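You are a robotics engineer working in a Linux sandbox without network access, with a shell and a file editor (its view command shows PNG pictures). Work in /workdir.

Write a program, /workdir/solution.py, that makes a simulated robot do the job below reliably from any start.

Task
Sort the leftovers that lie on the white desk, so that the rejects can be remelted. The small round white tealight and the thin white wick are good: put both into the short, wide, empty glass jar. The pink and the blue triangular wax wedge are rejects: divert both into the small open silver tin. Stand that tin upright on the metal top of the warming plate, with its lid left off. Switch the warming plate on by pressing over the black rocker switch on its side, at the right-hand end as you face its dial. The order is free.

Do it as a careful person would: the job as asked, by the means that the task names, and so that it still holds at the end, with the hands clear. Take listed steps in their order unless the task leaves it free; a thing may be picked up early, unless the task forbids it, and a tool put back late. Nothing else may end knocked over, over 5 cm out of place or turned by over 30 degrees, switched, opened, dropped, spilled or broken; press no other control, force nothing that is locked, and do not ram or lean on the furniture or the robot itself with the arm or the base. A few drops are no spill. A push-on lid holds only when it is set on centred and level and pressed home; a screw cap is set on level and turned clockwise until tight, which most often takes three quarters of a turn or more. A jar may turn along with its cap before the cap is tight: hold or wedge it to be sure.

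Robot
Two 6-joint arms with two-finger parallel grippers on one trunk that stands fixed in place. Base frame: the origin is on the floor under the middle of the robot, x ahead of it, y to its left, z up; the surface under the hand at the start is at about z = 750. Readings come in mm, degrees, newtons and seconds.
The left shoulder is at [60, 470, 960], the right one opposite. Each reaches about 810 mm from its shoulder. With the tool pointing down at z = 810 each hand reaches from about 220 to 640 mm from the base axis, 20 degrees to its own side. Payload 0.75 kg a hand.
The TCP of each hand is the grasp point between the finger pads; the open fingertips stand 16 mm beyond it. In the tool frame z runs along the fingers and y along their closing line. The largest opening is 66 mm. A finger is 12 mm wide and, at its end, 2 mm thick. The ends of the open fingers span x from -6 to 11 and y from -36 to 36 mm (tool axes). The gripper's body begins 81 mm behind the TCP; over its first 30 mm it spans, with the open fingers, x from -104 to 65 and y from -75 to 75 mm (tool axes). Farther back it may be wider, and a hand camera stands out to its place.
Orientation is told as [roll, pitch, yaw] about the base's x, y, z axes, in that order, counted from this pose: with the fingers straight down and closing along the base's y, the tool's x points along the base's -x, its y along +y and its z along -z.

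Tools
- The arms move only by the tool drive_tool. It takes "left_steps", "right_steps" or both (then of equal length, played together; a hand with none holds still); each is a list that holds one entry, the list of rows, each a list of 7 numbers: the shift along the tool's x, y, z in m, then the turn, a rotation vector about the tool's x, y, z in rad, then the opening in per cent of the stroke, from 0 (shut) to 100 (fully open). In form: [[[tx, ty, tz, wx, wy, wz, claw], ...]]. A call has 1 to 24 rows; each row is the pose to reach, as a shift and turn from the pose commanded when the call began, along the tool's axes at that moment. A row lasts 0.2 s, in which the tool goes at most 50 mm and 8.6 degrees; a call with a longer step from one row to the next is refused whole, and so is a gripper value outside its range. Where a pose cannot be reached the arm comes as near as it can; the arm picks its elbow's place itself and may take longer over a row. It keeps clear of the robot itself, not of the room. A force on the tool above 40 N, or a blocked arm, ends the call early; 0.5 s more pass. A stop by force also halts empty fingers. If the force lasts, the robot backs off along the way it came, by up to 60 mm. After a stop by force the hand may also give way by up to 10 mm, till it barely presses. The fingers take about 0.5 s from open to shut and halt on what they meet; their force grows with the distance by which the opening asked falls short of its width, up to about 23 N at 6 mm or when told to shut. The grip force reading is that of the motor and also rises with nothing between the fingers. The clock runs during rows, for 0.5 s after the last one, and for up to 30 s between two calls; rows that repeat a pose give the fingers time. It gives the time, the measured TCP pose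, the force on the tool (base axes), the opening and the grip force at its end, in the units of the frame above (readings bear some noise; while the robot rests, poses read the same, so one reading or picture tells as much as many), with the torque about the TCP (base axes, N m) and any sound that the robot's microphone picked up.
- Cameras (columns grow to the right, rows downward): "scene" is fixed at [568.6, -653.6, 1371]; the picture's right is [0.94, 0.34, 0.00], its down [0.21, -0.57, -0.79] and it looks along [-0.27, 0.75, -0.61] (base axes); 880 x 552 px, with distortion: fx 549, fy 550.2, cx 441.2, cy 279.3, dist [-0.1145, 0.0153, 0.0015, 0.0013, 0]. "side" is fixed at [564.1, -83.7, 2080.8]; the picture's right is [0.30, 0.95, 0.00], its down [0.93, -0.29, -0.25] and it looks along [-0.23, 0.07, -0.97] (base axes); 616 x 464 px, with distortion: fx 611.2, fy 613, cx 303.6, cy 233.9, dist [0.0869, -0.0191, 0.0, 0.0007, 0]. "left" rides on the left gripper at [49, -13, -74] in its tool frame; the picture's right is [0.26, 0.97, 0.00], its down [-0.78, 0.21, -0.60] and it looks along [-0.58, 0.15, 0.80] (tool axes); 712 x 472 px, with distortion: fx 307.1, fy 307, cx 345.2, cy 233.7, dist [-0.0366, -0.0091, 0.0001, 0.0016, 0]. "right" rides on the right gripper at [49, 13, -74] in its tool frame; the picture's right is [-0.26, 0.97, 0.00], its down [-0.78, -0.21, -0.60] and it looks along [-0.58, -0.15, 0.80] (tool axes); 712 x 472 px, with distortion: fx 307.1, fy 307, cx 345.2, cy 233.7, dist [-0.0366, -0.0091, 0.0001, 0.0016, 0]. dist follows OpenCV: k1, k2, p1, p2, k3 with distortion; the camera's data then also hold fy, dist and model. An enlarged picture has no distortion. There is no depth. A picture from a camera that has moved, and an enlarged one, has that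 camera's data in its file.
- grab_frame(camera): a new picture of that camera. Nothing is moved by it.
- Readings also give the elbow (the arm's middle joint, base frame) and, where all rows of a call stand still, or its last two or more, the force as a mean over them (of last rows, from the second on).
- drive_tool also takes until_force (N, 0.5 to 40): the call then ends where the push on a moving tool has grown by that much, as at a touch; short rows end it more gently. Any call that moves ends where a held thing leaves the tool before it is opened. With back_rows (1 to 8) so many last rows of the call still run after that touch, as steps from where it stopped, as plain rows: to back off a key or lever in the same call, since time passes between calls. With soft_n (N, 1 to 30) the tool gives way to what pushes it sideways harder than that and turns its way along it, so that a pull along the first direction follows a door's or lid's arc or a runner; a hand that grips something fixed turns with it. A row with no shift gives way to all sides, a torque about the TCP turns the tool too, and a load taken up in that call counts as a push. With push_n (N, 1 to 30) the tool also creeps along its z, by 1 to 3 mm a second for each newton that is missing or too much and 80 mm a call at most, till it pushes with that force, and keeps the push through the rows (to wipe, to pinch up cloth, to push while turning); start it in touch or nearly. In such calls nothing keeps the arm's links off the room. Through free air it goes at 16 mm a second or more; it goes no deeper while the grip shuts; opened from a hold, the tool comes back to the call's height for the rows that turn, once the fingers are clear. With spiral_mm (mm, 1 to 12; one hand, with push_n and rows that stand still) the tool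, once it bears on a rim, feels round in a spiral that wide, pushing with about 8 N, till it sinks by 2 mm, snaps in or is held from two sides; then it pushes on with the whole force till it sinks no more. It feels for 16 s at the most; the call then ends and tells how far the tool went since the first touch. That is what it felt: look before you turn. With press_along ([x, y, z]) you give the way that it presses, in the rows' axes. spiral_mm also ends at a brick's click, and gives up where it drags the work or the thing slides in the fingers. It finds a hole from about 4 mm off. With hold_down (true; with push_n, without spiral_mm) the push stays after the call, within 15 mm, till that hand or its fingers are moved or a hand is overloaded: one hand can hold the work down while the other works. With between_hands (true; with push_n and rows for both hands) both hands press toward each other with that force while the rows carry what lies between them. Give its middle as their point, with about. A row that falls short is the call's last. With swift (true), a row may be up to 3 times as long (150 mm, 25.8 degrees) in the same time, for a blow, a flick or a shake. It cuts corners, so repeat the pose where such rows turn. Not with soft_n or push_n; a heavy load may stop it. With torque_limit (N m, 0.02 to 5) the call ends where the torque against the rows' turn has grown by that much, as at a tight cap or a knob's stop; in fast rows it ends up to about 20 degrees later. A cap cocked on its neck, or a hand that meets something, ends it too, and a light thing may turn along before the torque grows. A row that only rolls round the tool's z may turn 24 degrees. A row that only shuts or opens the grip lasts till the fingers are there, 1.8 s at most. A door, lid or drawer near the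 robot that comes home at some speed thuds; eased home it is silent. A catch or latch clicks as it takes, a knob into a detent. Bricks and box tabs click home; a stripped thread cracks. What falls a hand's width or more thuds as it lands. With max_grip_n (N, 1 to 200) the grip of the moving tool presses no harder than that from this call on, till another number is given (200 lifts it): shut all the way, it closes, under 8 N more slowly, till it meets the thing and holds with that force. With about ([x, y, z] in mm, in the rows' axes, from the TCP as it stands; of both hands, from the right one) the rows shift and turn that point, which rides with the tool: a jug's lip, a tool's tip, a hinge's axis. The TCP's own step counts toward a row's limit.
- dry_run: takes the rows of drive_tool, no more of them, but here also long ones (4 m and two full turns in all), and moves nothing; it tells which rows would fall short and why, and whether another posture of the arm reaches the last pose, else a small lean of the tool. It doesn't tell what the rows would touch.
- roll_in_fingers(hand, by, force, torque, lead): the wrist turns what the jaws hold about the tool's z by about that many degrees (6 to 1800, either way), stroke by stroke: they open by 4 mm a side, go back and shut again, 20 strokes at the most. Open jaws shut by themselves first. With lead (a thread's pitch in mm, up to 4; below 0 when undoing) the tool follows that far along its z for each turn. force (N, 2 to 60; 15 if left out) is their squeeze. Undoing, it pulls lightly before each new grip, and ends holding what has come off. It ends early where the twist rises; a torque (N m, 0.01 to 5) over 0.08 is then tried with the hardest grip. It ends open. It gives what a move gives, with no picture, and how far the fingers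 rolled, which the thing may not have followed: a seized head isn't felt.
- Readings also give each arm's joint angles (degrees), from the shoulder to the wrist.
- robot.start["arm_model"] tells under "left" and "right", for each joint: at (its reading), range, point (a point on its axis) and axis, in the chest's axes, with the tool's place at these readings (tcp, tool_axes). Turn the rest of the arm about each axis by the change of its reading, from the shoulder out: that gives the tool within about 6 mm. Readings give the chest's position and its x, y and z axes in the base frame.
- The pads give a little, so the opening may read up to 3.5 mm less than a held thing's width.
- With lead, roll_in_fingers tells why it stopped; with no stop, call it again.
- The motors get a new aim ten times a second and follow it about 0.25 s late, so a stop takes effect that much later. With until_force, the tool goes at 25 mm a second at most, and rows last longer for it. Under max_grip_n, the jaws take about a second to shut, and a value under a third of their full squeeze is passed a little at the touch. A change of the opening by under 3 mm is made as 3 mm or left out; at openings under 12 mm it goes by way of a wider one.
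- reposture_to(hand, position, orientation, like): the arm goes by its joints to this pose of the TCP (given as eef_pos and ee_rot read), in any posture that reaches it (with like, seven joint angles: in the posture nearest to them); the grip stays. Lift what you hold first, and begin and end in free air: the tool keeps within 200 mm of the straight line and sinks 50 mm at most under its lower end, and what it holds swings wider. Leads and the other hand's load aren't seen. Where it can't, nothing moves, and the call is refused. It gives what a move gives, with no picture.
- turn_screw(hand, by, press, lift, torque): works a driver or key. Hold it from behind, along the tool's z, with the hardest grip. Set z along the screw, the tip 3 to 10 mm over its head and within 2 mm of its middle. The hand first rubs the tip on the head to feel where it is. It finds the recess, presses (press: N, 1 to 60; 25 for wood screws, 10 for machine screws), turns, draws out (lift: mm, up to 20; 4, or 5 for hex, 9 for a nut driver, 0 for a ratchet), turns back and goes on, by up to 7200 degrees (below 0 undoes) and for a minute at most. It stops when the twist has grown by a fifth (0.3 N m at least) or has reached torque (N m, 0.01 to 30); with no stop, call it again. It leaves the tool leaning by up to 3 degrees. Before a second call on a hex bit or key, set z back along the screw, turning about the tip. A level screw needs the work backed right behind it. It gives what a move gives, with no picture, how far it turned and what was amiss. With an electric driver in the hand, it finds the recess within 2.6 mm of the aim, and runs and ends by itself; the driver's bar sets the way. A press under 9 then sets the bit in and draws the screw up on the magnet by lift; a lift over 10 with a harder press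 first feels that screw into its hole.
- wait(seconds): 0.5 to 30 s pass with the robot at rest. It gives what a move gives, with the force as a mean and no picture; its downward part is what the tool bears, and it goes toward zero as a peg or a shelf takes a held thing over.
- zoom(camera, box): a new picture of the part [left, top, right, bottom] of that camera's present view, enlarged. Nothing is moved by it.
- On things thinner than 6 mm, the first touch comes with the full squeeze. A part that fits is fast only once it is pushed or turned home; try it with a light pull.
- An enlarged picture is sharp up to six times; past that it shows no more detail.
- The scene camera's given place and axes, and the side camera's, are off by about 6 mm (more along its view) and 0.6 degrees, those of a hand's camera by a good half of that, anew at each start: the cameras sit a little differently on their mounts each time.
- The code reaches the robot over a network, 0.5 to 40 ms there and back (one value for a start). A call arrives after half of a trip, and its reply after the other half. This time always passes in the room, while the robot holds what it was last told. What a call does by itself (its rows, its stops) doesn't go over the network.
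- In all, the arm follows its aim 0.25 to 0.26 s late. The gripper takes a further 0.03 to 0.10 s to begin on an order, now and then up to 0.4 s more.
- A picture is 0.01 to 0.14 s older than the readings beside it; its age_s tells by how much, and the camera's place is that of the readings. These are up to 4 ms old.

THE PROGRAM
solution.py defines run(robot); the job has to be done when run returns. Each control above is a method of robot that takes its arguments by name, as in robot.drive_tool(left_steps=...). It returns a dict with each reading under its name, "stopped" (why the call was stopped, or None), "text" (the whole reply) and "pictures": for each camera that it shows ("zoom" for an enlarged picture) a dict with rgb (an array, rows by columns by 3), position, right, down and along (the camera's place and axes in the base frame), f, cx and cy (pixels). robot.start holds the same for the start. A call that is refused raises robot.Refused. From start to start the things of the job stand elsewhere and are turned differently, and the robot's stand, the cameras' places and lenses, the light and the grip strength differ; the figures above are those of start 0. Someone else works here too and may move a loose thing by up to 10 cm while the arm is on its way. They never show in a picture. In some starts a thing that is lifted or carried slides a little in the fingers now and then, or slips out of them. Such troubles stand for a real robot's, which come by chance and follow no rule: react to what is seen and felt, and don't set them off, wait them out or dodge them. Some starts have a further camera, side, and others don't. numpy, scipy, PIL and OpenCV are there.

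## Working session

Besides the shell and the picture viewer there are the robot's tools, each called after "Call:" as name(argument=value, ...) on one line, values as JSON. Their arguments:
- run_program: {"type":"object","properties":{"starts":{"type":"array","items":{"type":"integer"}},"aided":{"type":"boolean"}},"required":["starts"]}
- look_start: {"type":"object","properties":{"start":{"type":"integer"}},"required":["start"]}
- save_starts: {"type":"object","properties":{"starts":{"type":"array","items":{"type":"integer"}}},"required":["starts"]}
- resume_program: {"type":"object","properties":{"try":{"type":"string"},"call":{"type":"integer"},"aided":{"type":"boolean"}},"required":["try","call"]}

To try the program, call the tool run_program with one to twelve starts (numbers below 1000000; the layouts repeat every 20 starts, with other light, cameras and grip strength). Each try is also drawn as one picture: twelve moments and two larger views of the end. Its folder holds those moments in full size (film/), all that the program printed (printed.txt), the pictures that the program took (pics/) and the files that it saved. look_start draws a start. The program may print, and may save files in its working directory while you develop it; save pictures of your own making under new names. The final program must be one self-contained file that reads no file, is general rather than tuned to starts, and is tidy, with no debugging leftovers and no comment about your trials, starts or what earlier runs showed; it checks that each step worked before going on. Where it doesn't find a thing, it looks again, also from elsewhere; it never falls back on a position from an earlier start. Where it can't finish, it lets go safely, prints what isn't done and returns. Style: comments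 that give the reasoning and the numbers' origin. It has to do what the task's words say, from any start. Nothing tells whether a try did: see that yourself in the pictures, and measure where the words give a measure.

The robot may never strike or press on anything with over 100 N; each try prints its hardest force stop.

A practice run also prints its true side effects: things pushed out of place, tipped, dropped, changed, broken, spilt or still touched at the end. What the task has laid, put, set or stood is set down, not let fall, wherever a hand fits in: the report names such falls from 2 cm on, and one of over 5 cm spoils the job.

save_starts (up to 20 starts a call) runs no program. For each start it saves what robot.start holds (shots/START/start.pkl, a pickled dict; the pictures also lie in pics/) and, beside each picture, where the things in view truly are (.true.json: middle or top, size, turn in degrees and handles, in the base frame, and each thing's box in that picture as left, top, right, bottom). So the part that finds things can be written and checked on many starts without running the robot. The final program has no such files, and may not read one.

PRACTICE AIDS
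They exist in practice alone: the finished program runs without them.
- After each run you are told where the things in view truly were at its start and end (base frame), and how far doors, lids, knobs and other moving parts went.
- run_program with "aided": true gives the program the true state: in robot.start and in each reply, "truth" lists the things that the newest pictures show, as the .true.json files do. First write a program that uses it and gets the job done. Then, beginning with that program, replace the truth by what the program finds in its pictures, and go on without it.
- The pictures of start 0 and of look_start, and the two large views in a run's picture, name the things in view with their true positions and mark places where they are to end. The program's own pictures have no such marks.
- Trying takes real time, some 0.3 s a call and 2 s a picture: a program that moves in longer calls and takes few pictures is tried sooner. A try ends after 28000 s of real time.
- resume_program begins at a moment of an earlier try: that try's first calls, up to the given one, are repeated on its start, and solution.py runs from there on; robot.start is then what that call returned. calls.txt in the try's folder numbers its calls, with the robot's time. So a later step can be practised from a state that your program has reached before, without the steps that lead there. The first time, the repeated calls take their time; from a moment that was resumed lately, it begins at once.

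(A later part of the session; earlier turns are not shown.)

```bash
cd /workdir; cat > tab.py <<'E'
import json,pickle,glob,sys
import numpy as np
for i in range(20):
    s=pickle.load(open(f'shots/{i}/start.pkl','rb'))
    T={}
    for c in ['scene','side','left','right']:
        try: t=json.load(open(f'shots/{i}/pics/000_{c}.true.json'))
        except: continue
        for th in t['things']:
            T[(th['name'],tuple(th.get('centre',th.get('top'))))]=th
    print('==',i,list(s['pictures']),s['left_eef_pos'],s['right_eef_pos'],s['chest position'],s['pictures']['scene']['position'],s['pictures']['scene']['along'], s['pictures']['scene']['f'],s['pictures']['scene']['rgb'].shape,s['pictures']['left']['f'],s['pictures']['left']['rgb'].shape)
    for k,th in T.items():
        print('   ',k,th.get('size'),th.get('yaw'),th.get('tilt'),th.get('axis',''))
E
python3 tab.py
python3 -c "
from PIL import Image
for c,nm in (('scene','a'),):
  for g in range(4):
    ims=[Image.open(f'shots/{i}/pics/000_{c}.png') for i in range(g*6,min(20,g*6+6))]
    W,H=880,552
    m=Image.new('RGB',(W*2,H*3))
    for j,im in enumerate(ims): m.paste(im,((j%2)*W,(j//2)*H))
    m.save(f'pics/m_{c}_{g}.png')
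"
```

```text
== 0 ['scene', 'right', 'left', 'side'] [318.8, 154.5, 1059.7] [321.8, -146.8, 1049.8] [-0.2, 0.1, 959.8] [ 568.6 -653.6 1371. ] [-0.2688  0.7466 -0.6085] 549.0 (552, 880, 3) 307.1 (472, 712, 3)
    ('tealight', (469.0, -263.0, 758.0)) [38.0, 38.0, 17.0] 18.0 0 
    ('empty candle jar', (261.0, -263.0, 794.0)) [80.0, 78.0, 88.0] -127.0 0 
    ('waxed wick', (369.0, -97.0, 758.0)) [110.0, 13.0, 15.0] 71.0 0 
    ('wax wedge', (228.0, 14.0, 753.0)) [37.0, 39.0, 6.0] 103.0 0 
    ('candle tin', (311.0, 115.0, 775.0)) [72.0, 72.0, 50.0] 10.0 0 
    ('wax wedge', (397.0, 288.0, 753.0)) [37.0, 39.0, 6.0] 59.0 0 
    ('warming plate', (537.0, 159.0, 862.0)) [200.0, 104.0] -82.0 None 
    ('warming plate switch', (568.0, 6.0, 806.0)) None None None [-0.99, -0.14, 0.0]
    ('warming plate dial', (452.0, 125.0, 795.0)) None None None [0.99, 0.14, 0.0]
    ('warming plate', (541.0, 151.0, 806.0)) [292.0, 162.0, 112.0] -82.0 0 
    ('candle tin lid', (550.0, -320.0, 755.0)) [71.0, 70.0, 11.0] -90.0 0 
    ('heat gun', (500.0, 452.0, 774.0)) [226.0, 66.0, 58.0] -103.0 4 
== 1 ['scene', 'right', 'left', 'side'] [331.7, 125.8, 1023.8] [271.9, -101.2, 1092.5] [-0.0, -0.1, 959.9] [ 812.8 -172.5 1530.4] [-0.5883  0.2037 -0.7826] 537.0 (552, 880, 3) 307.1 (472, 712, 3)
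    ('tealight', (570.0, -72.0, 758.0)) [38.0, 38.0, 17.0] 163.0 0 
    ('empty candle jar', (277.0, -270.0, 794.0)) [80.0, 78.0, 88.0] -78.0 0 
    ('waxed wick', (253.0, -117.0, 758.0)) [110.0, 13.0, 15.0] -4.0 0 
    ('wax wedge', (264.0, -2.0, 753.0)) [37.0, 39.0, 6.0] -171.0 0 
    ('candle tin', (332.0, 112.0, 775.0)) [72.0, 72.0, 50.0] 127.0 0 
    ('wax wedge', (294.0, 203.0, 753.0)) [37.0, 39.0, 6.0] -79.0 0 
    ('warming plate', (537.0, 159.0, 862.0)) [200.0, 104.0] -82.0 None 
    ('warming plate switch', (568.0, 5.0, 806.0)) None None None [-0.99, -0.14, 0.0]
    ('warming plate dial', (452.0, 125.0, 795.0)) None None None [0.99, 0.14, 0.0]
    ('warming plate', (541.0, 151.0, 806.0)) [292.0, 162.0, 112.0] -82.0 0 
    ('heat gun', (500.0, 452.0, 774.0)) [226.0, 66.0, 58.0] -103.0 4 
== 2 ['scene', 'right', 'left', 'side'] [348.1, 62.1, 1022.0] [395.6, -470.3, 1036.6] [0.0, 0.0, 959.9] [ 400.8 -910.9 1818.6] [-0.1233  0.6554 -0.7451] 683.2 (552, 880, 3) 307.1 (472, 712, 3)
    ('tealight', (476.0, -278.0, 758.0)) [38.0, 38.0, 17.0] 103.0 0 
    ('empty candle jar', (354.0, -305.0, 794.0)) [80.0, 78.0, 88.0] 157.0 0 
    ('waxed wick', (222.0, -224.0, 758.0)) [110.0, 13.0, 15.0] -91.0 0 
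    ('wax wedge', (282.0, 77.0, 753.0)) [37.0, 39.0, 6.0] -171.0 0 
    ('candle tin', (213.0, 27.0, 775.0)) [72.0, 72.0, 50.0] 167.0 0 
    ('wax wedge', (322.0, 157.0, 753.0)) [37.0, 39.0, 6.0] -133.0 0 
    ('warming plate', (487.0, 109.0, 862.0)) [200.0, 104.0] -82.0 None 
    ('warming plate switch', (518.0, -44.0, 806.0)) None None None [-0.99, -0.14, 0.0]
    ('warming plate dial', (402.0, 75.0, 795.0)) None None None [0.99, 0.14, 0.0]
    ('warming plate', (491.0, 101.0, 806.0)) [292.0, 162.0, 112.0] -82.0 0 
    ('candle tin lid', (500.0, -370.0, 755.0)) [71.0, 70.0, 11.0] -90.0 0 
    ('front box flap', (721.0, -69.0, 974.0)) None None None [0.04, -1.0, 0.0]
    ('tissue', (703.0, -351.0, 755.0)) None None None 
    ('heat gun', (450.0, 402.0, 774.0)) [226.0, 66.0, 58.0] -103.0 4 
== 3 ['scene', 'right', 'left', 'side'] [304.2, 181.7, 1073.5] [340.1, -98.3, 1023.6] [-0.1, -0.1, 960.0] [ 894.9 -863.1 1544.9] [-0.4908  0.6734 -0.5529] 683.2 (552, 880, 3) 307.1 (472, 712, 3)
    ('tealight', (540.0, -200.0, 758.0)) [38.0, 38.0, 17.0] -40.0 0 
    ('empty candle jar', (269.0, -332.0, 794.0)) [80.0, 78.0, 88.0] 47.0 0 
    ('waxed wick', (234.0, -66.0, 758.0)) [110.0, 13.0, 15.0] 61.0 0 
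    ('wax wedge', (326.0, 93.0, 753.0)) [37.0, 39.0, 6.0] 176.0 0 
    ('candle tin', (242.0, 113.0, 775.0)) [72.0, 72.0, 50.0] -35.0 0 
    ('wax wedge', (215.0, 282.0, 753.0)) [37.0, 39.0, 6.0] 173.0 0 
    ('warming plate', (487.0, 159.0, 862.0)) [200.0, 104.0] -82.0 None 
    ('warming plate switch', (518.0, 6.0, 806.0)) None None None [-0.99, -0.14, 0.0]
    ('warming plate dial', (402.0, 125.0, 795.0)) None None None [0.99, 0.14, 0.0]
    ('warming plate', (491.0, 151.0, 806.0)) [292.0, 162.0, 112.0] -82.0 0 
    ('candle tin lid', (500.0, -320.0, 755.0)) [71.0, 70.0, 11.0] -90.0 0 
    ('front box flap', (721.0, -19.0, 974.0)) None None None [0.04, -1.0, 0.0]
    ('waxy wick holder', (630.0, -150.0, 754.0)) [105.0, 29.0, 8.0] -90.0 0 
    ('heat gun', (450.0, 452.0, 774.0)) [226.0, 66.0, 58.0] -103.0 4 
    ('heat gun switch', (458.0, 491.0, 803.0)) None None None [0.98, -0.22, 0.0]
== 4 ['scene', 'right', 'left', 'side'] [320.4, 151.7, 1045.2] [327.2, -134.9, 1024.0] [-0.0, -0.0, 960.0] [ 978.  -344.5 1813. ] [-0.5652  0.2893 -0.7726] 683.2 (552, 880, 3) 307.1 (472, 712, 3)
    ('tealight', (433.0, -256.0, 758.0)) [38.0, 38.0, 17.0] -115.0 0 
    ('empty candle jar', (308.0, -186.0, 794.0)) [80.0, 78.0, 88.0] -109.0 0 
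    ('waxed wick', (227.0, -106.0, 758.0)) [110.0, 13.0, 15.0] -100.0 0 
    ('wax wedge', (303.0, -2.0, 753.0)) [37.0, 39.0, 6.0] 157.0 0 
    ('candle tin', (348.0, 121.0, 775.0)) [72.0, 72.0, 50.0] -26.0 0 
    ('wax wedge', (343.0, 218.0, 753.0)) [37.0, 39.0, 6.0] 26.0 0 
    ('warming plate', (537.0, 159.0, 862.0)) [200.0, 104.0] -82.0 None 
    ('warming plate switch', (568.0, 6.0, 806.0)) None None None [-0.99, -0.14, 0.0]
    ('warming plate dial', (452.0, 125.0, 795.0)) None None None [0.99, 0.14, 0.0]
    ('warming plate', (541.0, 151.0, 806.0)) [292.0, 162.0, 112.0] -82.0 0 
    ('candle tin lid', (550.0, -320.0, 755.0)) [71.0, 70.0, 11.0] -90.0 0 
    ('waxy wick holder', (680.0, -150.0, 754.0)) [105.0, 29.0, 8.0] -90.0 0 
    ('heat gun', (500.0, 452.0, 774.0)) [226.0, 66.0, 58.0] -103.0 4 
== 5 ['scene', 'right', 'left', 'side'] [310.9, 170.9, 1092.2] [320.8, -150.2, 1051.6] [-0.2, -0.1, 959.9] [ 902.7 -163.5 1451.5] [-0.6863  0.2609 -0.6789] 552.7 (552, 880, 3) 307.1 (472, 712, 3)
    ('tealight', (501.0, -178.0, 758.0)) [38.0, 38.0, 17.0] 108.0 0 
    ('empty candle jar', (288.0, -158.0, 794.0)) [80.0, 78.0, 88.0] -159.0 0 
    ('waxed wick', (436.0, -91.0, 758.0)) [110.0, 13.0, 15.0] -18.0 0 
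    ('wax wedge', (338.0, -11.0, 753.0)) [37.0, 39.0, 6.0] -96.0 0 
    ('candle tin', (271.0, 120.0, 775.0)) [72.0, 72.0, 50.0] 120.0 0 
    ('wax wedge', (290.0, 223.0, 753.0)) [37.0, 39.0, 6.0] -167.0 0 
    ('warming plate', (537.0, 159.0, 862.0)) [200.0, 104.0] -82.0 None 
    ('warming plate switch', (568.0, 6.0, 806.0)) None None None [-0.99, -0.14, 0.0]
    ('warming plate dial', (452.0, 125.0, 795.0)) None None None [0.99, 0.14, 0.0]
    ('warming plate', (541.0, 151.0, 806.0)) [292.0, 162.0, 112.0] -82.0 0 
    ('candle tin lid', (550.0, -320.0, 755.0)) [71.0, 70.0, 11.0] -90.0 0 
== 6 ['scene', 'right', 'left', 'side'] [350.4, 53.9, 1022.2] [357.4, -280.6, 1100.1] [-0.1, 0.0, 960.0] [1061.4  215.8 1729.8] [-0.6503 -0.2515 -0.7168] 683.2 (552, 880, 3) 307.1 (472, 712, 3)
    ('tealight', (457.0, -180.0, 758.0)) [38.0, 38.0, 17.0] -84.0 0 
    ('empty candle jar', (303.0, -279.0, 794.0)) [80.0, 78.0, 88.0] -133.0 0 
    ('waxed wick', (277.0, -127.0, 758.0)) [110.0, 13.0, 15.0] -13.0 0 
    ('wax wedge', (354.0, -71.0, 753.0)) [37.0, 39.0, 6.0] 170.0 0 
    ('candle tin', (264.0, -37.0, 775.0)) [72.0, 72.0, 50.0] 72.0 0 
    ('wax wedge', (219.0, 76.0, 753.0)) [37.0, 39.0, 6.0] 139.0 0 
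    ('warming plate', (537.0, 109.0, 862.0)) [200.0, 104.0] -82.0 None 
    ('warming plate switch', (568.0, -44.0, 806.0)) None None None [-0.99, -0.14, 0.0]
    ('warming plate dial', (452.0, 75.0, 795.0)) None None None [0.99, 0.14, 0.0]
    ('warming plate', (541.0, 101.0, 806.0)) [292.0, 162.0, 112.0] -82.0 0 
    ('candle tin lid', (550.0, -370.0, 755.0)) [71.0, 70.0, 11.0] -90.0 0 
    ('front box flap', (771.0, -69.0, 974.0)) None None None [0.04, -1.0, 0.0]
== 7 ['scene', 'right', 'left', 'side'] [319.5, 152.8, 1058.4] [339.4, -101.1, 1023.3] [-0.0, 0.0, 959.8] [ 732.3 -233.9 1572.8] [-0.4978  0.322  -0.8053] 577.4 (552, 880, 3) 307.1 (472, 712, 3)
    ('tealight', (467.0, -137.0, 758.0)) [38.0, 38.0, 17.0] -57.0 0 
    ('empty candle jar', (223.0, -192.0, 794.0)) [80.0, 78.0, 88.0] -90.0 0 
    ('waxed wick', (278.0, -126.0, 757.0)) [110.0, 13.0, 15.0] 79.0 30 
    ('wax wedge', (267.0, -13.0, 753.0)) [37.0, 39.0, 6.0] 173.0 0 
    ('candle tin', (306.0, 86.0, 775.0)) [72.0, 72.0, 50.0] 176.0 0 
    ('wax wedge', (350.0, 329.0, 753.0)) [37.0, 39.0, 6.0] -52.0 0 
    ('warming plate', (537.0, 159.0, 862.0)) [200.0, 104.0] -82.0 None 
    ('warming plate switch', (568.0, 5.0, 806.0)) None None None [-0.99, -0.14, 0.0]
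    ('warming plate dial', (452.0, 125.0, 795.0)) None None None [0.99, 0.14, 0.0]
    ('warming plate', (541.0, 151.0, 806.0)) [292.0, 162.0, 112.0] -82.0 0 
    ('candle tin lid', (550.0, -320.0, 755.0)) [71.0, 70.0, 11.0] -90.0 0 
    ('waxy wick holder', (680.0, -150.0, 754.0)) [105.0, 29.0, 8.0] -90.0 0 
    ('front box flap', (771.0, -19.0, 974.0)) None None None [0.04, -1.0, 0.0]
    ('heat gun', (500.0, 452.0, 774.0)) [226.0, 66.0, 58.0] -103.0 4 
== 8 ['scene', 'right', 'left', 'side'] [332.0, 123.5, 1023.3] [347.1, -232.7, 1024.8] [0.2, -0.1, 959.8] [ 775.5 -592.7 1393.6] [-0.4917  0.6247 -0.6066] 581.4 (552, 880, 3) 307.1 (472, 712, 3)
    ('tealight', (515.0, -130.0, 758.0)) [38.0, 38.0, 17.0] 29.0 0 
    ('empty candle jar', (355.0, -364.0, 794.0)) [80.0, 78.0, 88.0] -40.0 0 
    ('waxed wick', (423.0, -143.0, 758.0)) [110.0, 13.0, 15.0] 17.0 0 
    ('wax wedge', (221.0, -54.0, 753.0)) [37.0, 39.0, 6.0] -108.0 0 
    ('candle tin', (261.0, 43.0, 775.0)) [72.0, 72.0, 50.0] -22.0 0 
    ('wax wedge', (255.0, 176.0, 753.0)) [37.0, 39.0, 6.0] -57.0 0 
    ('warming plate', (537.0, 109.0, 862.0)) [200.0, 104.0] -82.0 None 
    ('warming plate switch', (568.0, -44.0, 806.0)) None None None [-0.99, -0.14, 0.0]
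    ('warming plate dial', (452.0, 75.0, 795.0)) None None None [0.99, 0.14, 0.0]
    ('warming plate', (541.0, 101.0, 806.0)) [292.0, 162.0, 112.0] -82.0 0 
    ('candle tin lid', (550.0, -370.0, 755.0)) [71.0, 70.0, 11.0] -90.0 0 
    ('heat gun', (500.0, 402.0, 774.0)) [226.0, 66.0, 58.0] -103.0 4 
    ('heat gun switch', (508.0, 441.0, 803.0)) None None None [0.98, -0.22, 0.0]
    ('waxy wick holder', (680.0, -200.0, 754.0)) [105.0, 29.0, 8.0] -90.0 0 
== 9 ['scene', 'right', 'left', 'side'] [341.7, 93.8, 1023.7] [318.4, -154.3, 1024.4] [-0.0, -0.0, 959.9] [ 765.6  -36.3 1570.1] [-0.6044 -0.007  -0.7966] 555.9 (552, 880, 3) 307.1 (472, 712, 3)
    ('tealight', (447.0, -151.0, 758.0)) [38.0, 38.0, 17.0] 101.0 0 
    ('empty candle jar', (355.0, -305.0, 794.0)) [80.0, 78.0, 88.0] -117.0 0 
    ('waxed wick', (234.0, -85.0, 758.0)) [110.0, 13.0, 15.0] 87.0 0 
    ('wax wedge', (316.0, -33.0, 753.0)) [37.0, 39.0, 6.0] 126.0 0 
    ('candle tin', (239.0, 56.0, 775.0)) [72.0, 72.0, 50.0] -107.0 0 
    ('wax wedge', (299.0, 189.0, 753.0)) [37.0, 39.0, 6.0] 30.0 0 
    ('warming plate', (487.0, 159.0, 862.0)) [200.0, 104.0] -82.0 None 
    ('warming plate switch', (518.0, 6.0, 806.0)) None None None [-0.99, -0.14, 0.0]
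    ('warming plate dial', (402.0, 125.0, 795.0)) None None None [0.99, 0.14, 0.0]
    ('warming plate', (491.0, 151.0, 806.0)) [292.0, 162.0, 112.0] -82.0 0 
    ('candle tin lid', (500.0, -320.0, 755.0)) [71.0, 70.0, 11.0] -90.0 0 
    ('front box flap', (721.0, -19.0, 974.0)) None None None [0.04, -1.0, 0.0]
    ('waxy wick holder', (630.0, -150.0, 754.0)) [105.0, 29.0, 8.0] -90.0 0 
    ('heat gun', (450.0, 452.0, 774.0)) [226.0, 66.0, 58.0] -103.0 4 
== 10 ['scene', 'right', 'left', 'side'] [261.9, 126.0, 1074.5] [327.9, -133.3, 1058.0] [0.0, 0.1, 960.0] [ 756.8 -978.6 1493.8] [-0.3395  0.7782 -0.5284] 683.2 (552, 880, 3) 307.1 (472, 712, 3)
    ('tealight', (471.0, -302.0, 758.0)) [38.0, 38.0, 17.0] 128.0 0 
    ('empty candle jar', (306.0, -314.0, 794.0)) [80.0, 78.0, 88.0] -98.0 0 
    ('waxed wick', (361.0, 29.0, 758.0)) [110.0, 13.0, 15.0] 179.0 0 
    ('wax wedge', (248.0, 84.0, 753.0)) [37.0, 39.0, 6.0] -152.0 0 
    ('candle tin', (372.0, 94.0, 775.0)) [72.0, 72.0, 50.0] -107.0 0 
    ('wax wedge', (379.0, 183.0, 753.0)) [37.0, 39.0, 6.0] -90.0 0 
    ('warming plate', (537.0, 159.0, 862.0)) [200.0, 104.0] -82.0 None 
    ('warming plate switch', (568.0, 5.0, 806.0)) None None None [-0.99, -0.14, 0.0]
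    ('warming plate dial', (452.0, 125.0, 795.0)) None None None [0.99, 0.14, 0.0]
    ('warming plate', (541.0, 151.0, 806.0)) [292.0, 162.0, 112.0] -82.0 0 
    ('candle tin lid', (550.0, -320.0, 755.0)) [71.0, 70.0, 11.0] -90.0 0 
== 11 ['scene', 'right', 'left', 'side'] [305.8, 178.8, 1105.3] [280.5, -74.1, 1059.7] [-0.0, 0.0, 959.6] [ 853.3  116.6 1587.3] [-0.6253 -0.0484 -0.7789] 553.3 (552, 880, 3) 307.1 (472, 712, 3)
    ('tealight', (573.0, -78.0, 758.0)) [38.0, 38.0, 17.0] 127.0 0 
    ('empty candle jar', (270.0, -110.0, 794.0)) [80.0, 78.0, 88.0] -173.0 0 
    ('waxed wick', (395.0, -79.0, 758.0)) [110.0, 13.0, 15.0] 175.0 0 
    ('wax wedge', (396.0, 123.0, 753.0)) [37.0, 39.0, 6.0] 152.0 0 
    ('candle tin', (238.0, 154.0, 775.0)) [72.0, 72.0, 50.0] -60.0 0 
    ('wax wedge', (266.0, 344.0, 753.0)) [37.0, 39.0, 6.0] 99.0 0 
    ('warming plate', (537.0, 209.0, 862.0)) [200.0, 104.0] -82.0 None 
    ('warming plate switch', (568.0, 55.0, 806.0)) None None None [-0.99, -0.14, 0.0]
    ('warming plate dial', (452.0, 175.0, 795.0)) None None None [0.99, 0.14, 0.0]
    ('warming plate', (541.0, 201.0, 806.0)) [292.0, 162.0, 112.0] -82.0 0 
== 12 ['scene', 'right', 'left', 'side'] [270.2, 107.2, 1064.2] [323.2, -144.8, 1023.9] [0.0, 0.0, 960.2] [ 995.4 -446.6 1336.2] [-0.6795  0.4548 -0.5756] 563.7 (552, 880, 3) 307.1 (472, 712, 3)
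    ('tealight', (601.0, -264.0, 758.0)) [38.0, 38.0, 17.0] -136.0 0 
    ('empty candle jar', (286.0, -265.0, 794.0)) [80.0, 78.0, 88.0] 97.0 0 
    ('waxed wick', (361.0, -176.0, 758.0)) [110.0, 13.0, 15.0] 14.0 0 
    ('wax wedge', (318.0, 59.0, 753.0)) [37.0, 39.0, 6.0] 178.0 0 
    ('candle tin', (415.0, 17.0, 775.0)) [72.0, 72.0, 50.0] -133.0 0 
    ('wax wedge', (355.0, 159.0, 753.0)) [37.0, 39.0, 6.0] 50.0 0 
    ('warming plate', (587.0, 109.0, 862.0)) [200.0, 104.0] -82.0 None 
    ('warming plate switch', (618.0, -44.0, 806.0)) None None None [-0.99, -0.14, 0.0]
    ('warming plate dial', (502.0, 75.0, 795.0)) None None None [0.99, 0.14, 0.0]
    ('warming plate', (591.0, 101.0, 806.0)) [292.0, 162.0, 112.0] -82.0 0 
== 13 ['scene', 'right', 'left', 'side'] [275.9, 89.6, 1094.3] [317.8, -156.6, 1059.5] [-0.1, 0.2, 959.8] [ 687.   490.3 1485.8] [-0.3989 -0.5608 -0.7255] 654.4 (552, 880, 3) 307.1 (472, 712, 3)
    ('tealight', (580.0, -228.0, 758.0)) [38.0, 38.0, 17.0] -136.0 0 
    ('empty candle jar', (269.0, -302.0, 794.0)) [80.0, 78.0, 88.0] -163.0 0 
    ('waxed wick', (270.0, -125.0, 758.0)) [110.0, 13.0, 15.0] 94.0 0 
    ('wax wedge', (341.0, -68.0, 753.0)) [37.0, 39.0, 6.0] -122.0 0 
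    ('candle tin', (273.0, 120.0, 775.0)) [72.0, 72.0, 50.0] -60.0 0 
    ('wax wedge', (304.0, 249.0, 753.0)) [37.0, 39.0, 6.0] -1.0 0 
    ('warming plate', (537.0, 159.0, 862.0)) [200.0, 104.0] -82.0 None 
    ('warming plate switch', (568.0, 6.0, 806.0)) None None None [-0.99, -0.14, 0.0]
    ('warming plate dial', (452.0, 125.0, 795.0)) None None None [0.99, 0.14, 0.0]
    ('warming plate', (541.0, 151.0, 806.0)) [292.0, 162.0, 112.0] -82.0 0 
    ('candle tin lid', (550.0, -320.0, 755.0)) [71.0, 70.0, 11.0] -90.0 0 
== 14 ['scene', 'right', 'left', 'side'] [339.1, 246.1, 1097.2] [346.9, -71.4, 1022.7] [-0.0, -0.0, 960.2] [ 864.8  180.9 1511.3] [-0.6602 -0.1278 -0.7402] 582.1 (552, 880, 3) 307.1 (472, 712, 3)
    ('tealight', (451.0, -30.0, 758.0)) [38.0, 38.0, 17.0] -72.0 0 
    ('empty candle jar', (267.0, -174.0, 794.0)) [80.0, 78.0, 88.0] 157.0 0 
    ('waxed wick', (249.0, -56.0, 758.0)) [110.0, 13.0, 15.0] 66.0 0 
    ('wax wedge', (400.0, 59.0, 753.0)) [37.0, 39.0, 6.0] 12.0 0 
    ('candle tin', (306.0, 165.0, 775.0)) [72.0, 72.0, 50.0] 111.0 0 
    ('wax wedge', (379.0, 343.0, 753.0)) [37.0, 39.0, 6.0] -131.0 0 
    ('warming plate', (537.0, 209.0, 862.0)) [200.0, 104.0] -82.0 None 
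    ('warming plate switch', (568.0, 55.0, 806.0)) None None None [-0.99, -0.14, 0.0]
    ('warming plate dial', (452.0, 175.0, 795.0)) None None None [0.99, 0.14, 0.0]
    ('warming plate', (541.0, 201.0, 806.0)) [292.0, 162.0, 112.0] -82.0 0 
    ('candle tin lid', (550.0, -270.0, 755.0)) [71.0, 70.0, 11.0] -90.0 0 
    ('waxy wick holder', (680.0, -100.0, 754.0)) [105.0, 29.0, 8.0] -90.0 0 
    ('heat gun', (500.0, 502.0, 774.0)) [226.0, 66.0, 58.0] -103.0 4 
    ('front box flap', (771.0, 31.0, 974.0)) None None None [0.04, -1.0, 0.0]
    ('heat gun switch', (508.0, 540.0, 803.0)) None None None [0.98, -0.22, 0.0]
== 15 ['scene', 'right', 'left', 'side'] [304.3, 181.7, 1123.8] [328.5, -133.2, 1024.5] [-0.1, -0.2, 960.0] [ 823.2  166.6 1509.4] [-0.5999 -0.1978 -0.7753] 612.9 (552, 880, 3) 307.1 (472, 712, 3)
    ('tealight', (517.0, -116.0, 758.0)) [38.0, 38.0, 17.0] -120.0 0 
    ('empty candle jar', (331.0, -170.0, 794.0)) [80.0, 78.0, 88.0] 17.0 0 
    ('waxed wick', (315.0, -87.0, 758.0)) [110.0, 13.0, 15.0] -171.0 0 
    ('wax wedge', (401.0, 6.0, 753.0)) [37.0, 39.0, 6.0] -69.0 0 
    ('candle tin', (320.0, 90.0, 775.0)) [72.0, 72.0, 50.0] -168.0 0 
    ('wax wedge', (240.0, 165.0, 753.0)) [37.0, 39.0, 6.0] -19.0 0 
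    ('warming plate', (537.0, 159.0, 862.0)) [200.0, 104.0] -82.0 None 
    ('warming plate switch', (568.0, 6.0, 806.0)) None None None [-0.99, -0.14, 0.0]
    ('warming plate dial', (452.0, 125.0, 795.0)) None None None [0.99, 0.14, 0.0]
    ('candle tin lid', (550.0, -320.0, 755.0)) [71.0, 70.0, 11.0] -90.0 0 
    ('warming plate', (541.0, 151.0, 806.0)) [292.0, 162.0, 112.0] -82.0 0 
    ('waxy wick holder', (680.0, -150.0, 754.0)) [105.0, 29.0, 8.0] -90.0 0 
== 16 ['scene', 'right', 'left', 'side'] [363.3, 256.4, 1045.1] [348.4, -62.6, 1022.6] [-0.1, 0.1, 960.1] [1212.4 -125.9 1679.2] [-0.7255  0.1631 -0.6686] 683.2 (552, 880, 3) 307.1 (472, 712, 3)
    ('tealight', (565.0, -99.0, 758.0)) [38.0, 38.0, 17.0] 5.0 0 
    ('empty candle jar', (279.0, -159.0, 794.0)) [80.0, 78.0, 88.0] 159.0 0 
    ('waxed wick', (288.0, 31.0, 758.0)) [110.0, 13.0, 15.0] 11.0 0 
    ('wax wedge', (259.0, 140.0, 753.0)) [37.0, 39.0, 6.0] 83.0 0 
    ('candle tin', (345.0, 162.0, 775.0)) [72.0, 72.0, 50.0] 49.0 0 
    ('wax wedge', (295.0, 379.0, 753.0)) [37.0, 39.0, 6.0] 159.0 0 
    ('warming plate', (537.0, 209.0, 862.0)) [200.0, 104.0] -82.0 None 
    ('warming plate switch', (568.0, 55.0, 806.0)) None None None [-0.99, -0.14, 0.0]
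    ('warming plate dial', (452.0, 175.0, 795.0)) None None None [0.99, 0.14, 0.0]
    ('warming plate', (541.0, 201.0, 806.0)) [292.0, 162.0, 112.0] -82.0 0 
    ('candle tin lid', (550.0, -270.0, 755.0)) [71.0, 70.0, 11.0] -90.0 0 
    ('heat gun', (500.0, 502.0, 774.0)) [226.0, 66.0, 58.0] -103.0 4 
    ('heat gun switch', (508.0, 540.0, 803.0)) None None None [0.98, -0.22, 0.0]
    ('waxy wick holder', (680.0, -100.0, 754.0)) [105.0, 29.0, 8.0] -90.0 0 
    ('front box flap', (771.0, 31.0, 974.0)) None None None [0.04, -1.0, 0.0]
== 17 ['scene', 'right', 'left', 'side'] [345.6, 78.6, 1023.0] [309.6, -172.5, 1098.7] [0.0, -0.1, 960.2] [ 883.9 -432.9 1458.5] [-0.6013  0.4452 -0.6634] 590.5 (552, 880, 3) 307.1 (472, 712, 3)
    ('tealight', (496.0, -259.0, 758.0)) [38.0, 38.0, 17.0] -7.0 0 
    ('empty candle jar', (426.0, -367.0, 794.0)) [80.0, 78.0, 88.0] 91.0 0 
    ('waxed wick', (381.0, -175.0, 758.0)) [110.0, 13.0, 15.0] 179.0 0 
    ('wax wedge', (362.0, -64.0, 753.0)) [37.0, 39.0, 6.0] 175.0 0 
    ('candle tin', (359.0, 32.0, 775.0)) [72.0, 72.0, 50.0] 118.0 0 
    ('wax wedge', (408.0, 153.0, 753.0)) [37.0, 39.0, 6.0] 116.0 0 
    ('warming plate', (587.0, 109.0, 862.0)) [200.0, 104.0] -82.0 None 
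    ('warming plate switch', (618.0, -44.0, 806.0)) None None None [-0.99, -0.14, 0.0]
    ('warming plate dial', (502.0, 75.0, 795.0)) None None None [0.99, 0.14, 0.0]
    ('warming plate', (591.0, 101.0, 806.0)) [292.0, 162.0, 112.0] -82.0 0 
== 18 ['scene', 'right', 'left', 'side'] [324.0, 143.2, 1059.9] [326.9, -136.4, 1024.0] [-0.1, 0.0, 960.0] [ 918.4   71.8 1487. ] [-0.7023 -0.1004 -0.7047] 612.8 (552, 880, 3) 307.1 (472, 712, 3)
    ('tealight', (497.0, -139.0, 758.0)) [38.0, 38.0, 17.0] 37.0 0 
    ('empty candle jar', (338.0, -296.0, 794.0)) [80.0, 78.0, 88.0] -99.0 0 
    ('waxed wick', (227.0, -116.0, 758.0)) [110.0, 13.0, 15.0] -82.0 0 
    ('wax wedge', (218.0, 28.0, 753.0)) [37.0, 39.0, 6.0] -59.0 0 
    ('candle tin', (341.0, 88.0, 775.0)) [72.0, 72.0, 50.0] 47.0 0 
    ('wax wedge', (395.0, 304.0, 753.0)) [37.0, 39.0, 6.0] -60.0 0 
    ('warming plate', (537.0, 159.0, 862.0)) [200.0, 104.0] -82.0 None 
    ('warming plate switch', (568.0, 6.0, 806.0)) None None None [-0.99, -0.14, 0.0]
    ('warming plate dial', (452.0, 125.0, 795.0)) None None None [0.99, 0.14, 0.0]
    ('warming plate', (541.0, 151.0, 806.0)) [292.0, 162.0, 112.0] -82.0 0 
    ('candle tin lid', (550.0, -320.0, 755.0)) [71.0, 70.0, 11.0] -90.0 0 
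    ('waxy wick holder', (680.0, -150.0, 754.0)) [105.0, 29.0, 8.0] -90.0 0 
== 19 ['scene', 'right', 'left', 'side'] [349.3, 61.5, 1022.4] [308.2, -174.8, 1078.0] [-0.1, -0.0, 959.9] [ 815.2 -312.1 1490.6] [-0.6012  0.3346 -0.7256] 532.4 (552, 880, 3) 307.1 (472, 712, 3)
    ('tealight', (503.0, -208.0, 758.0)) [38.0, 38.0, 17.0] -149.0 0 
    ('empty candle jar', (232.0, -285.0, 794.0)) [80.0, 78.0, 88.0] -172.0 0 
    ('waxed wick', (407.0, -211.0, 758.0)) [110.0, 13.0, 15.0] -109.0 0 
    ('wax wedge', (223.0, -149.0, 753.0)) [37.0, 39.0, 6.0] 79.0 0 
    ('candle tin', (259.0, 31.0, 775.0)) [72.0, 72.0, 50.0] -84.0 0 
    ('wax wedge', (350.0, 204.0, 753.0)) [37.0, 39.0, 6.0] -142.0 0 
    ('warming plate', (537.0, 109.0, 862.0)) [200.0, 104.0] -82.0 None 
    ('warming plate switch', (568.0, -45.0, 806.0)) None None None [-0.99, -0.14, 0.0]
    ('warming plate dial', (452.0, 75.0, 795.0)) None None None [0.99, 0.14, 0.0]
    ('warming plate', (541.0, 101.0, 806.0)) [292.0, 162.0, 112.0] -82.0 0 
    ('heat gun', (500.0, 402.0, 774.0)) [226.0, 66.0, 58.0] -103.0 4 
    ('candle tin lid', (550.0, -370.0, 755.0)) [71.0, 70.0, 11.0] -90.0 0 
    ('front box flap', (771.0, -69.0, 974.0)) None None None [0.04, -1.0, 0.0]
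```

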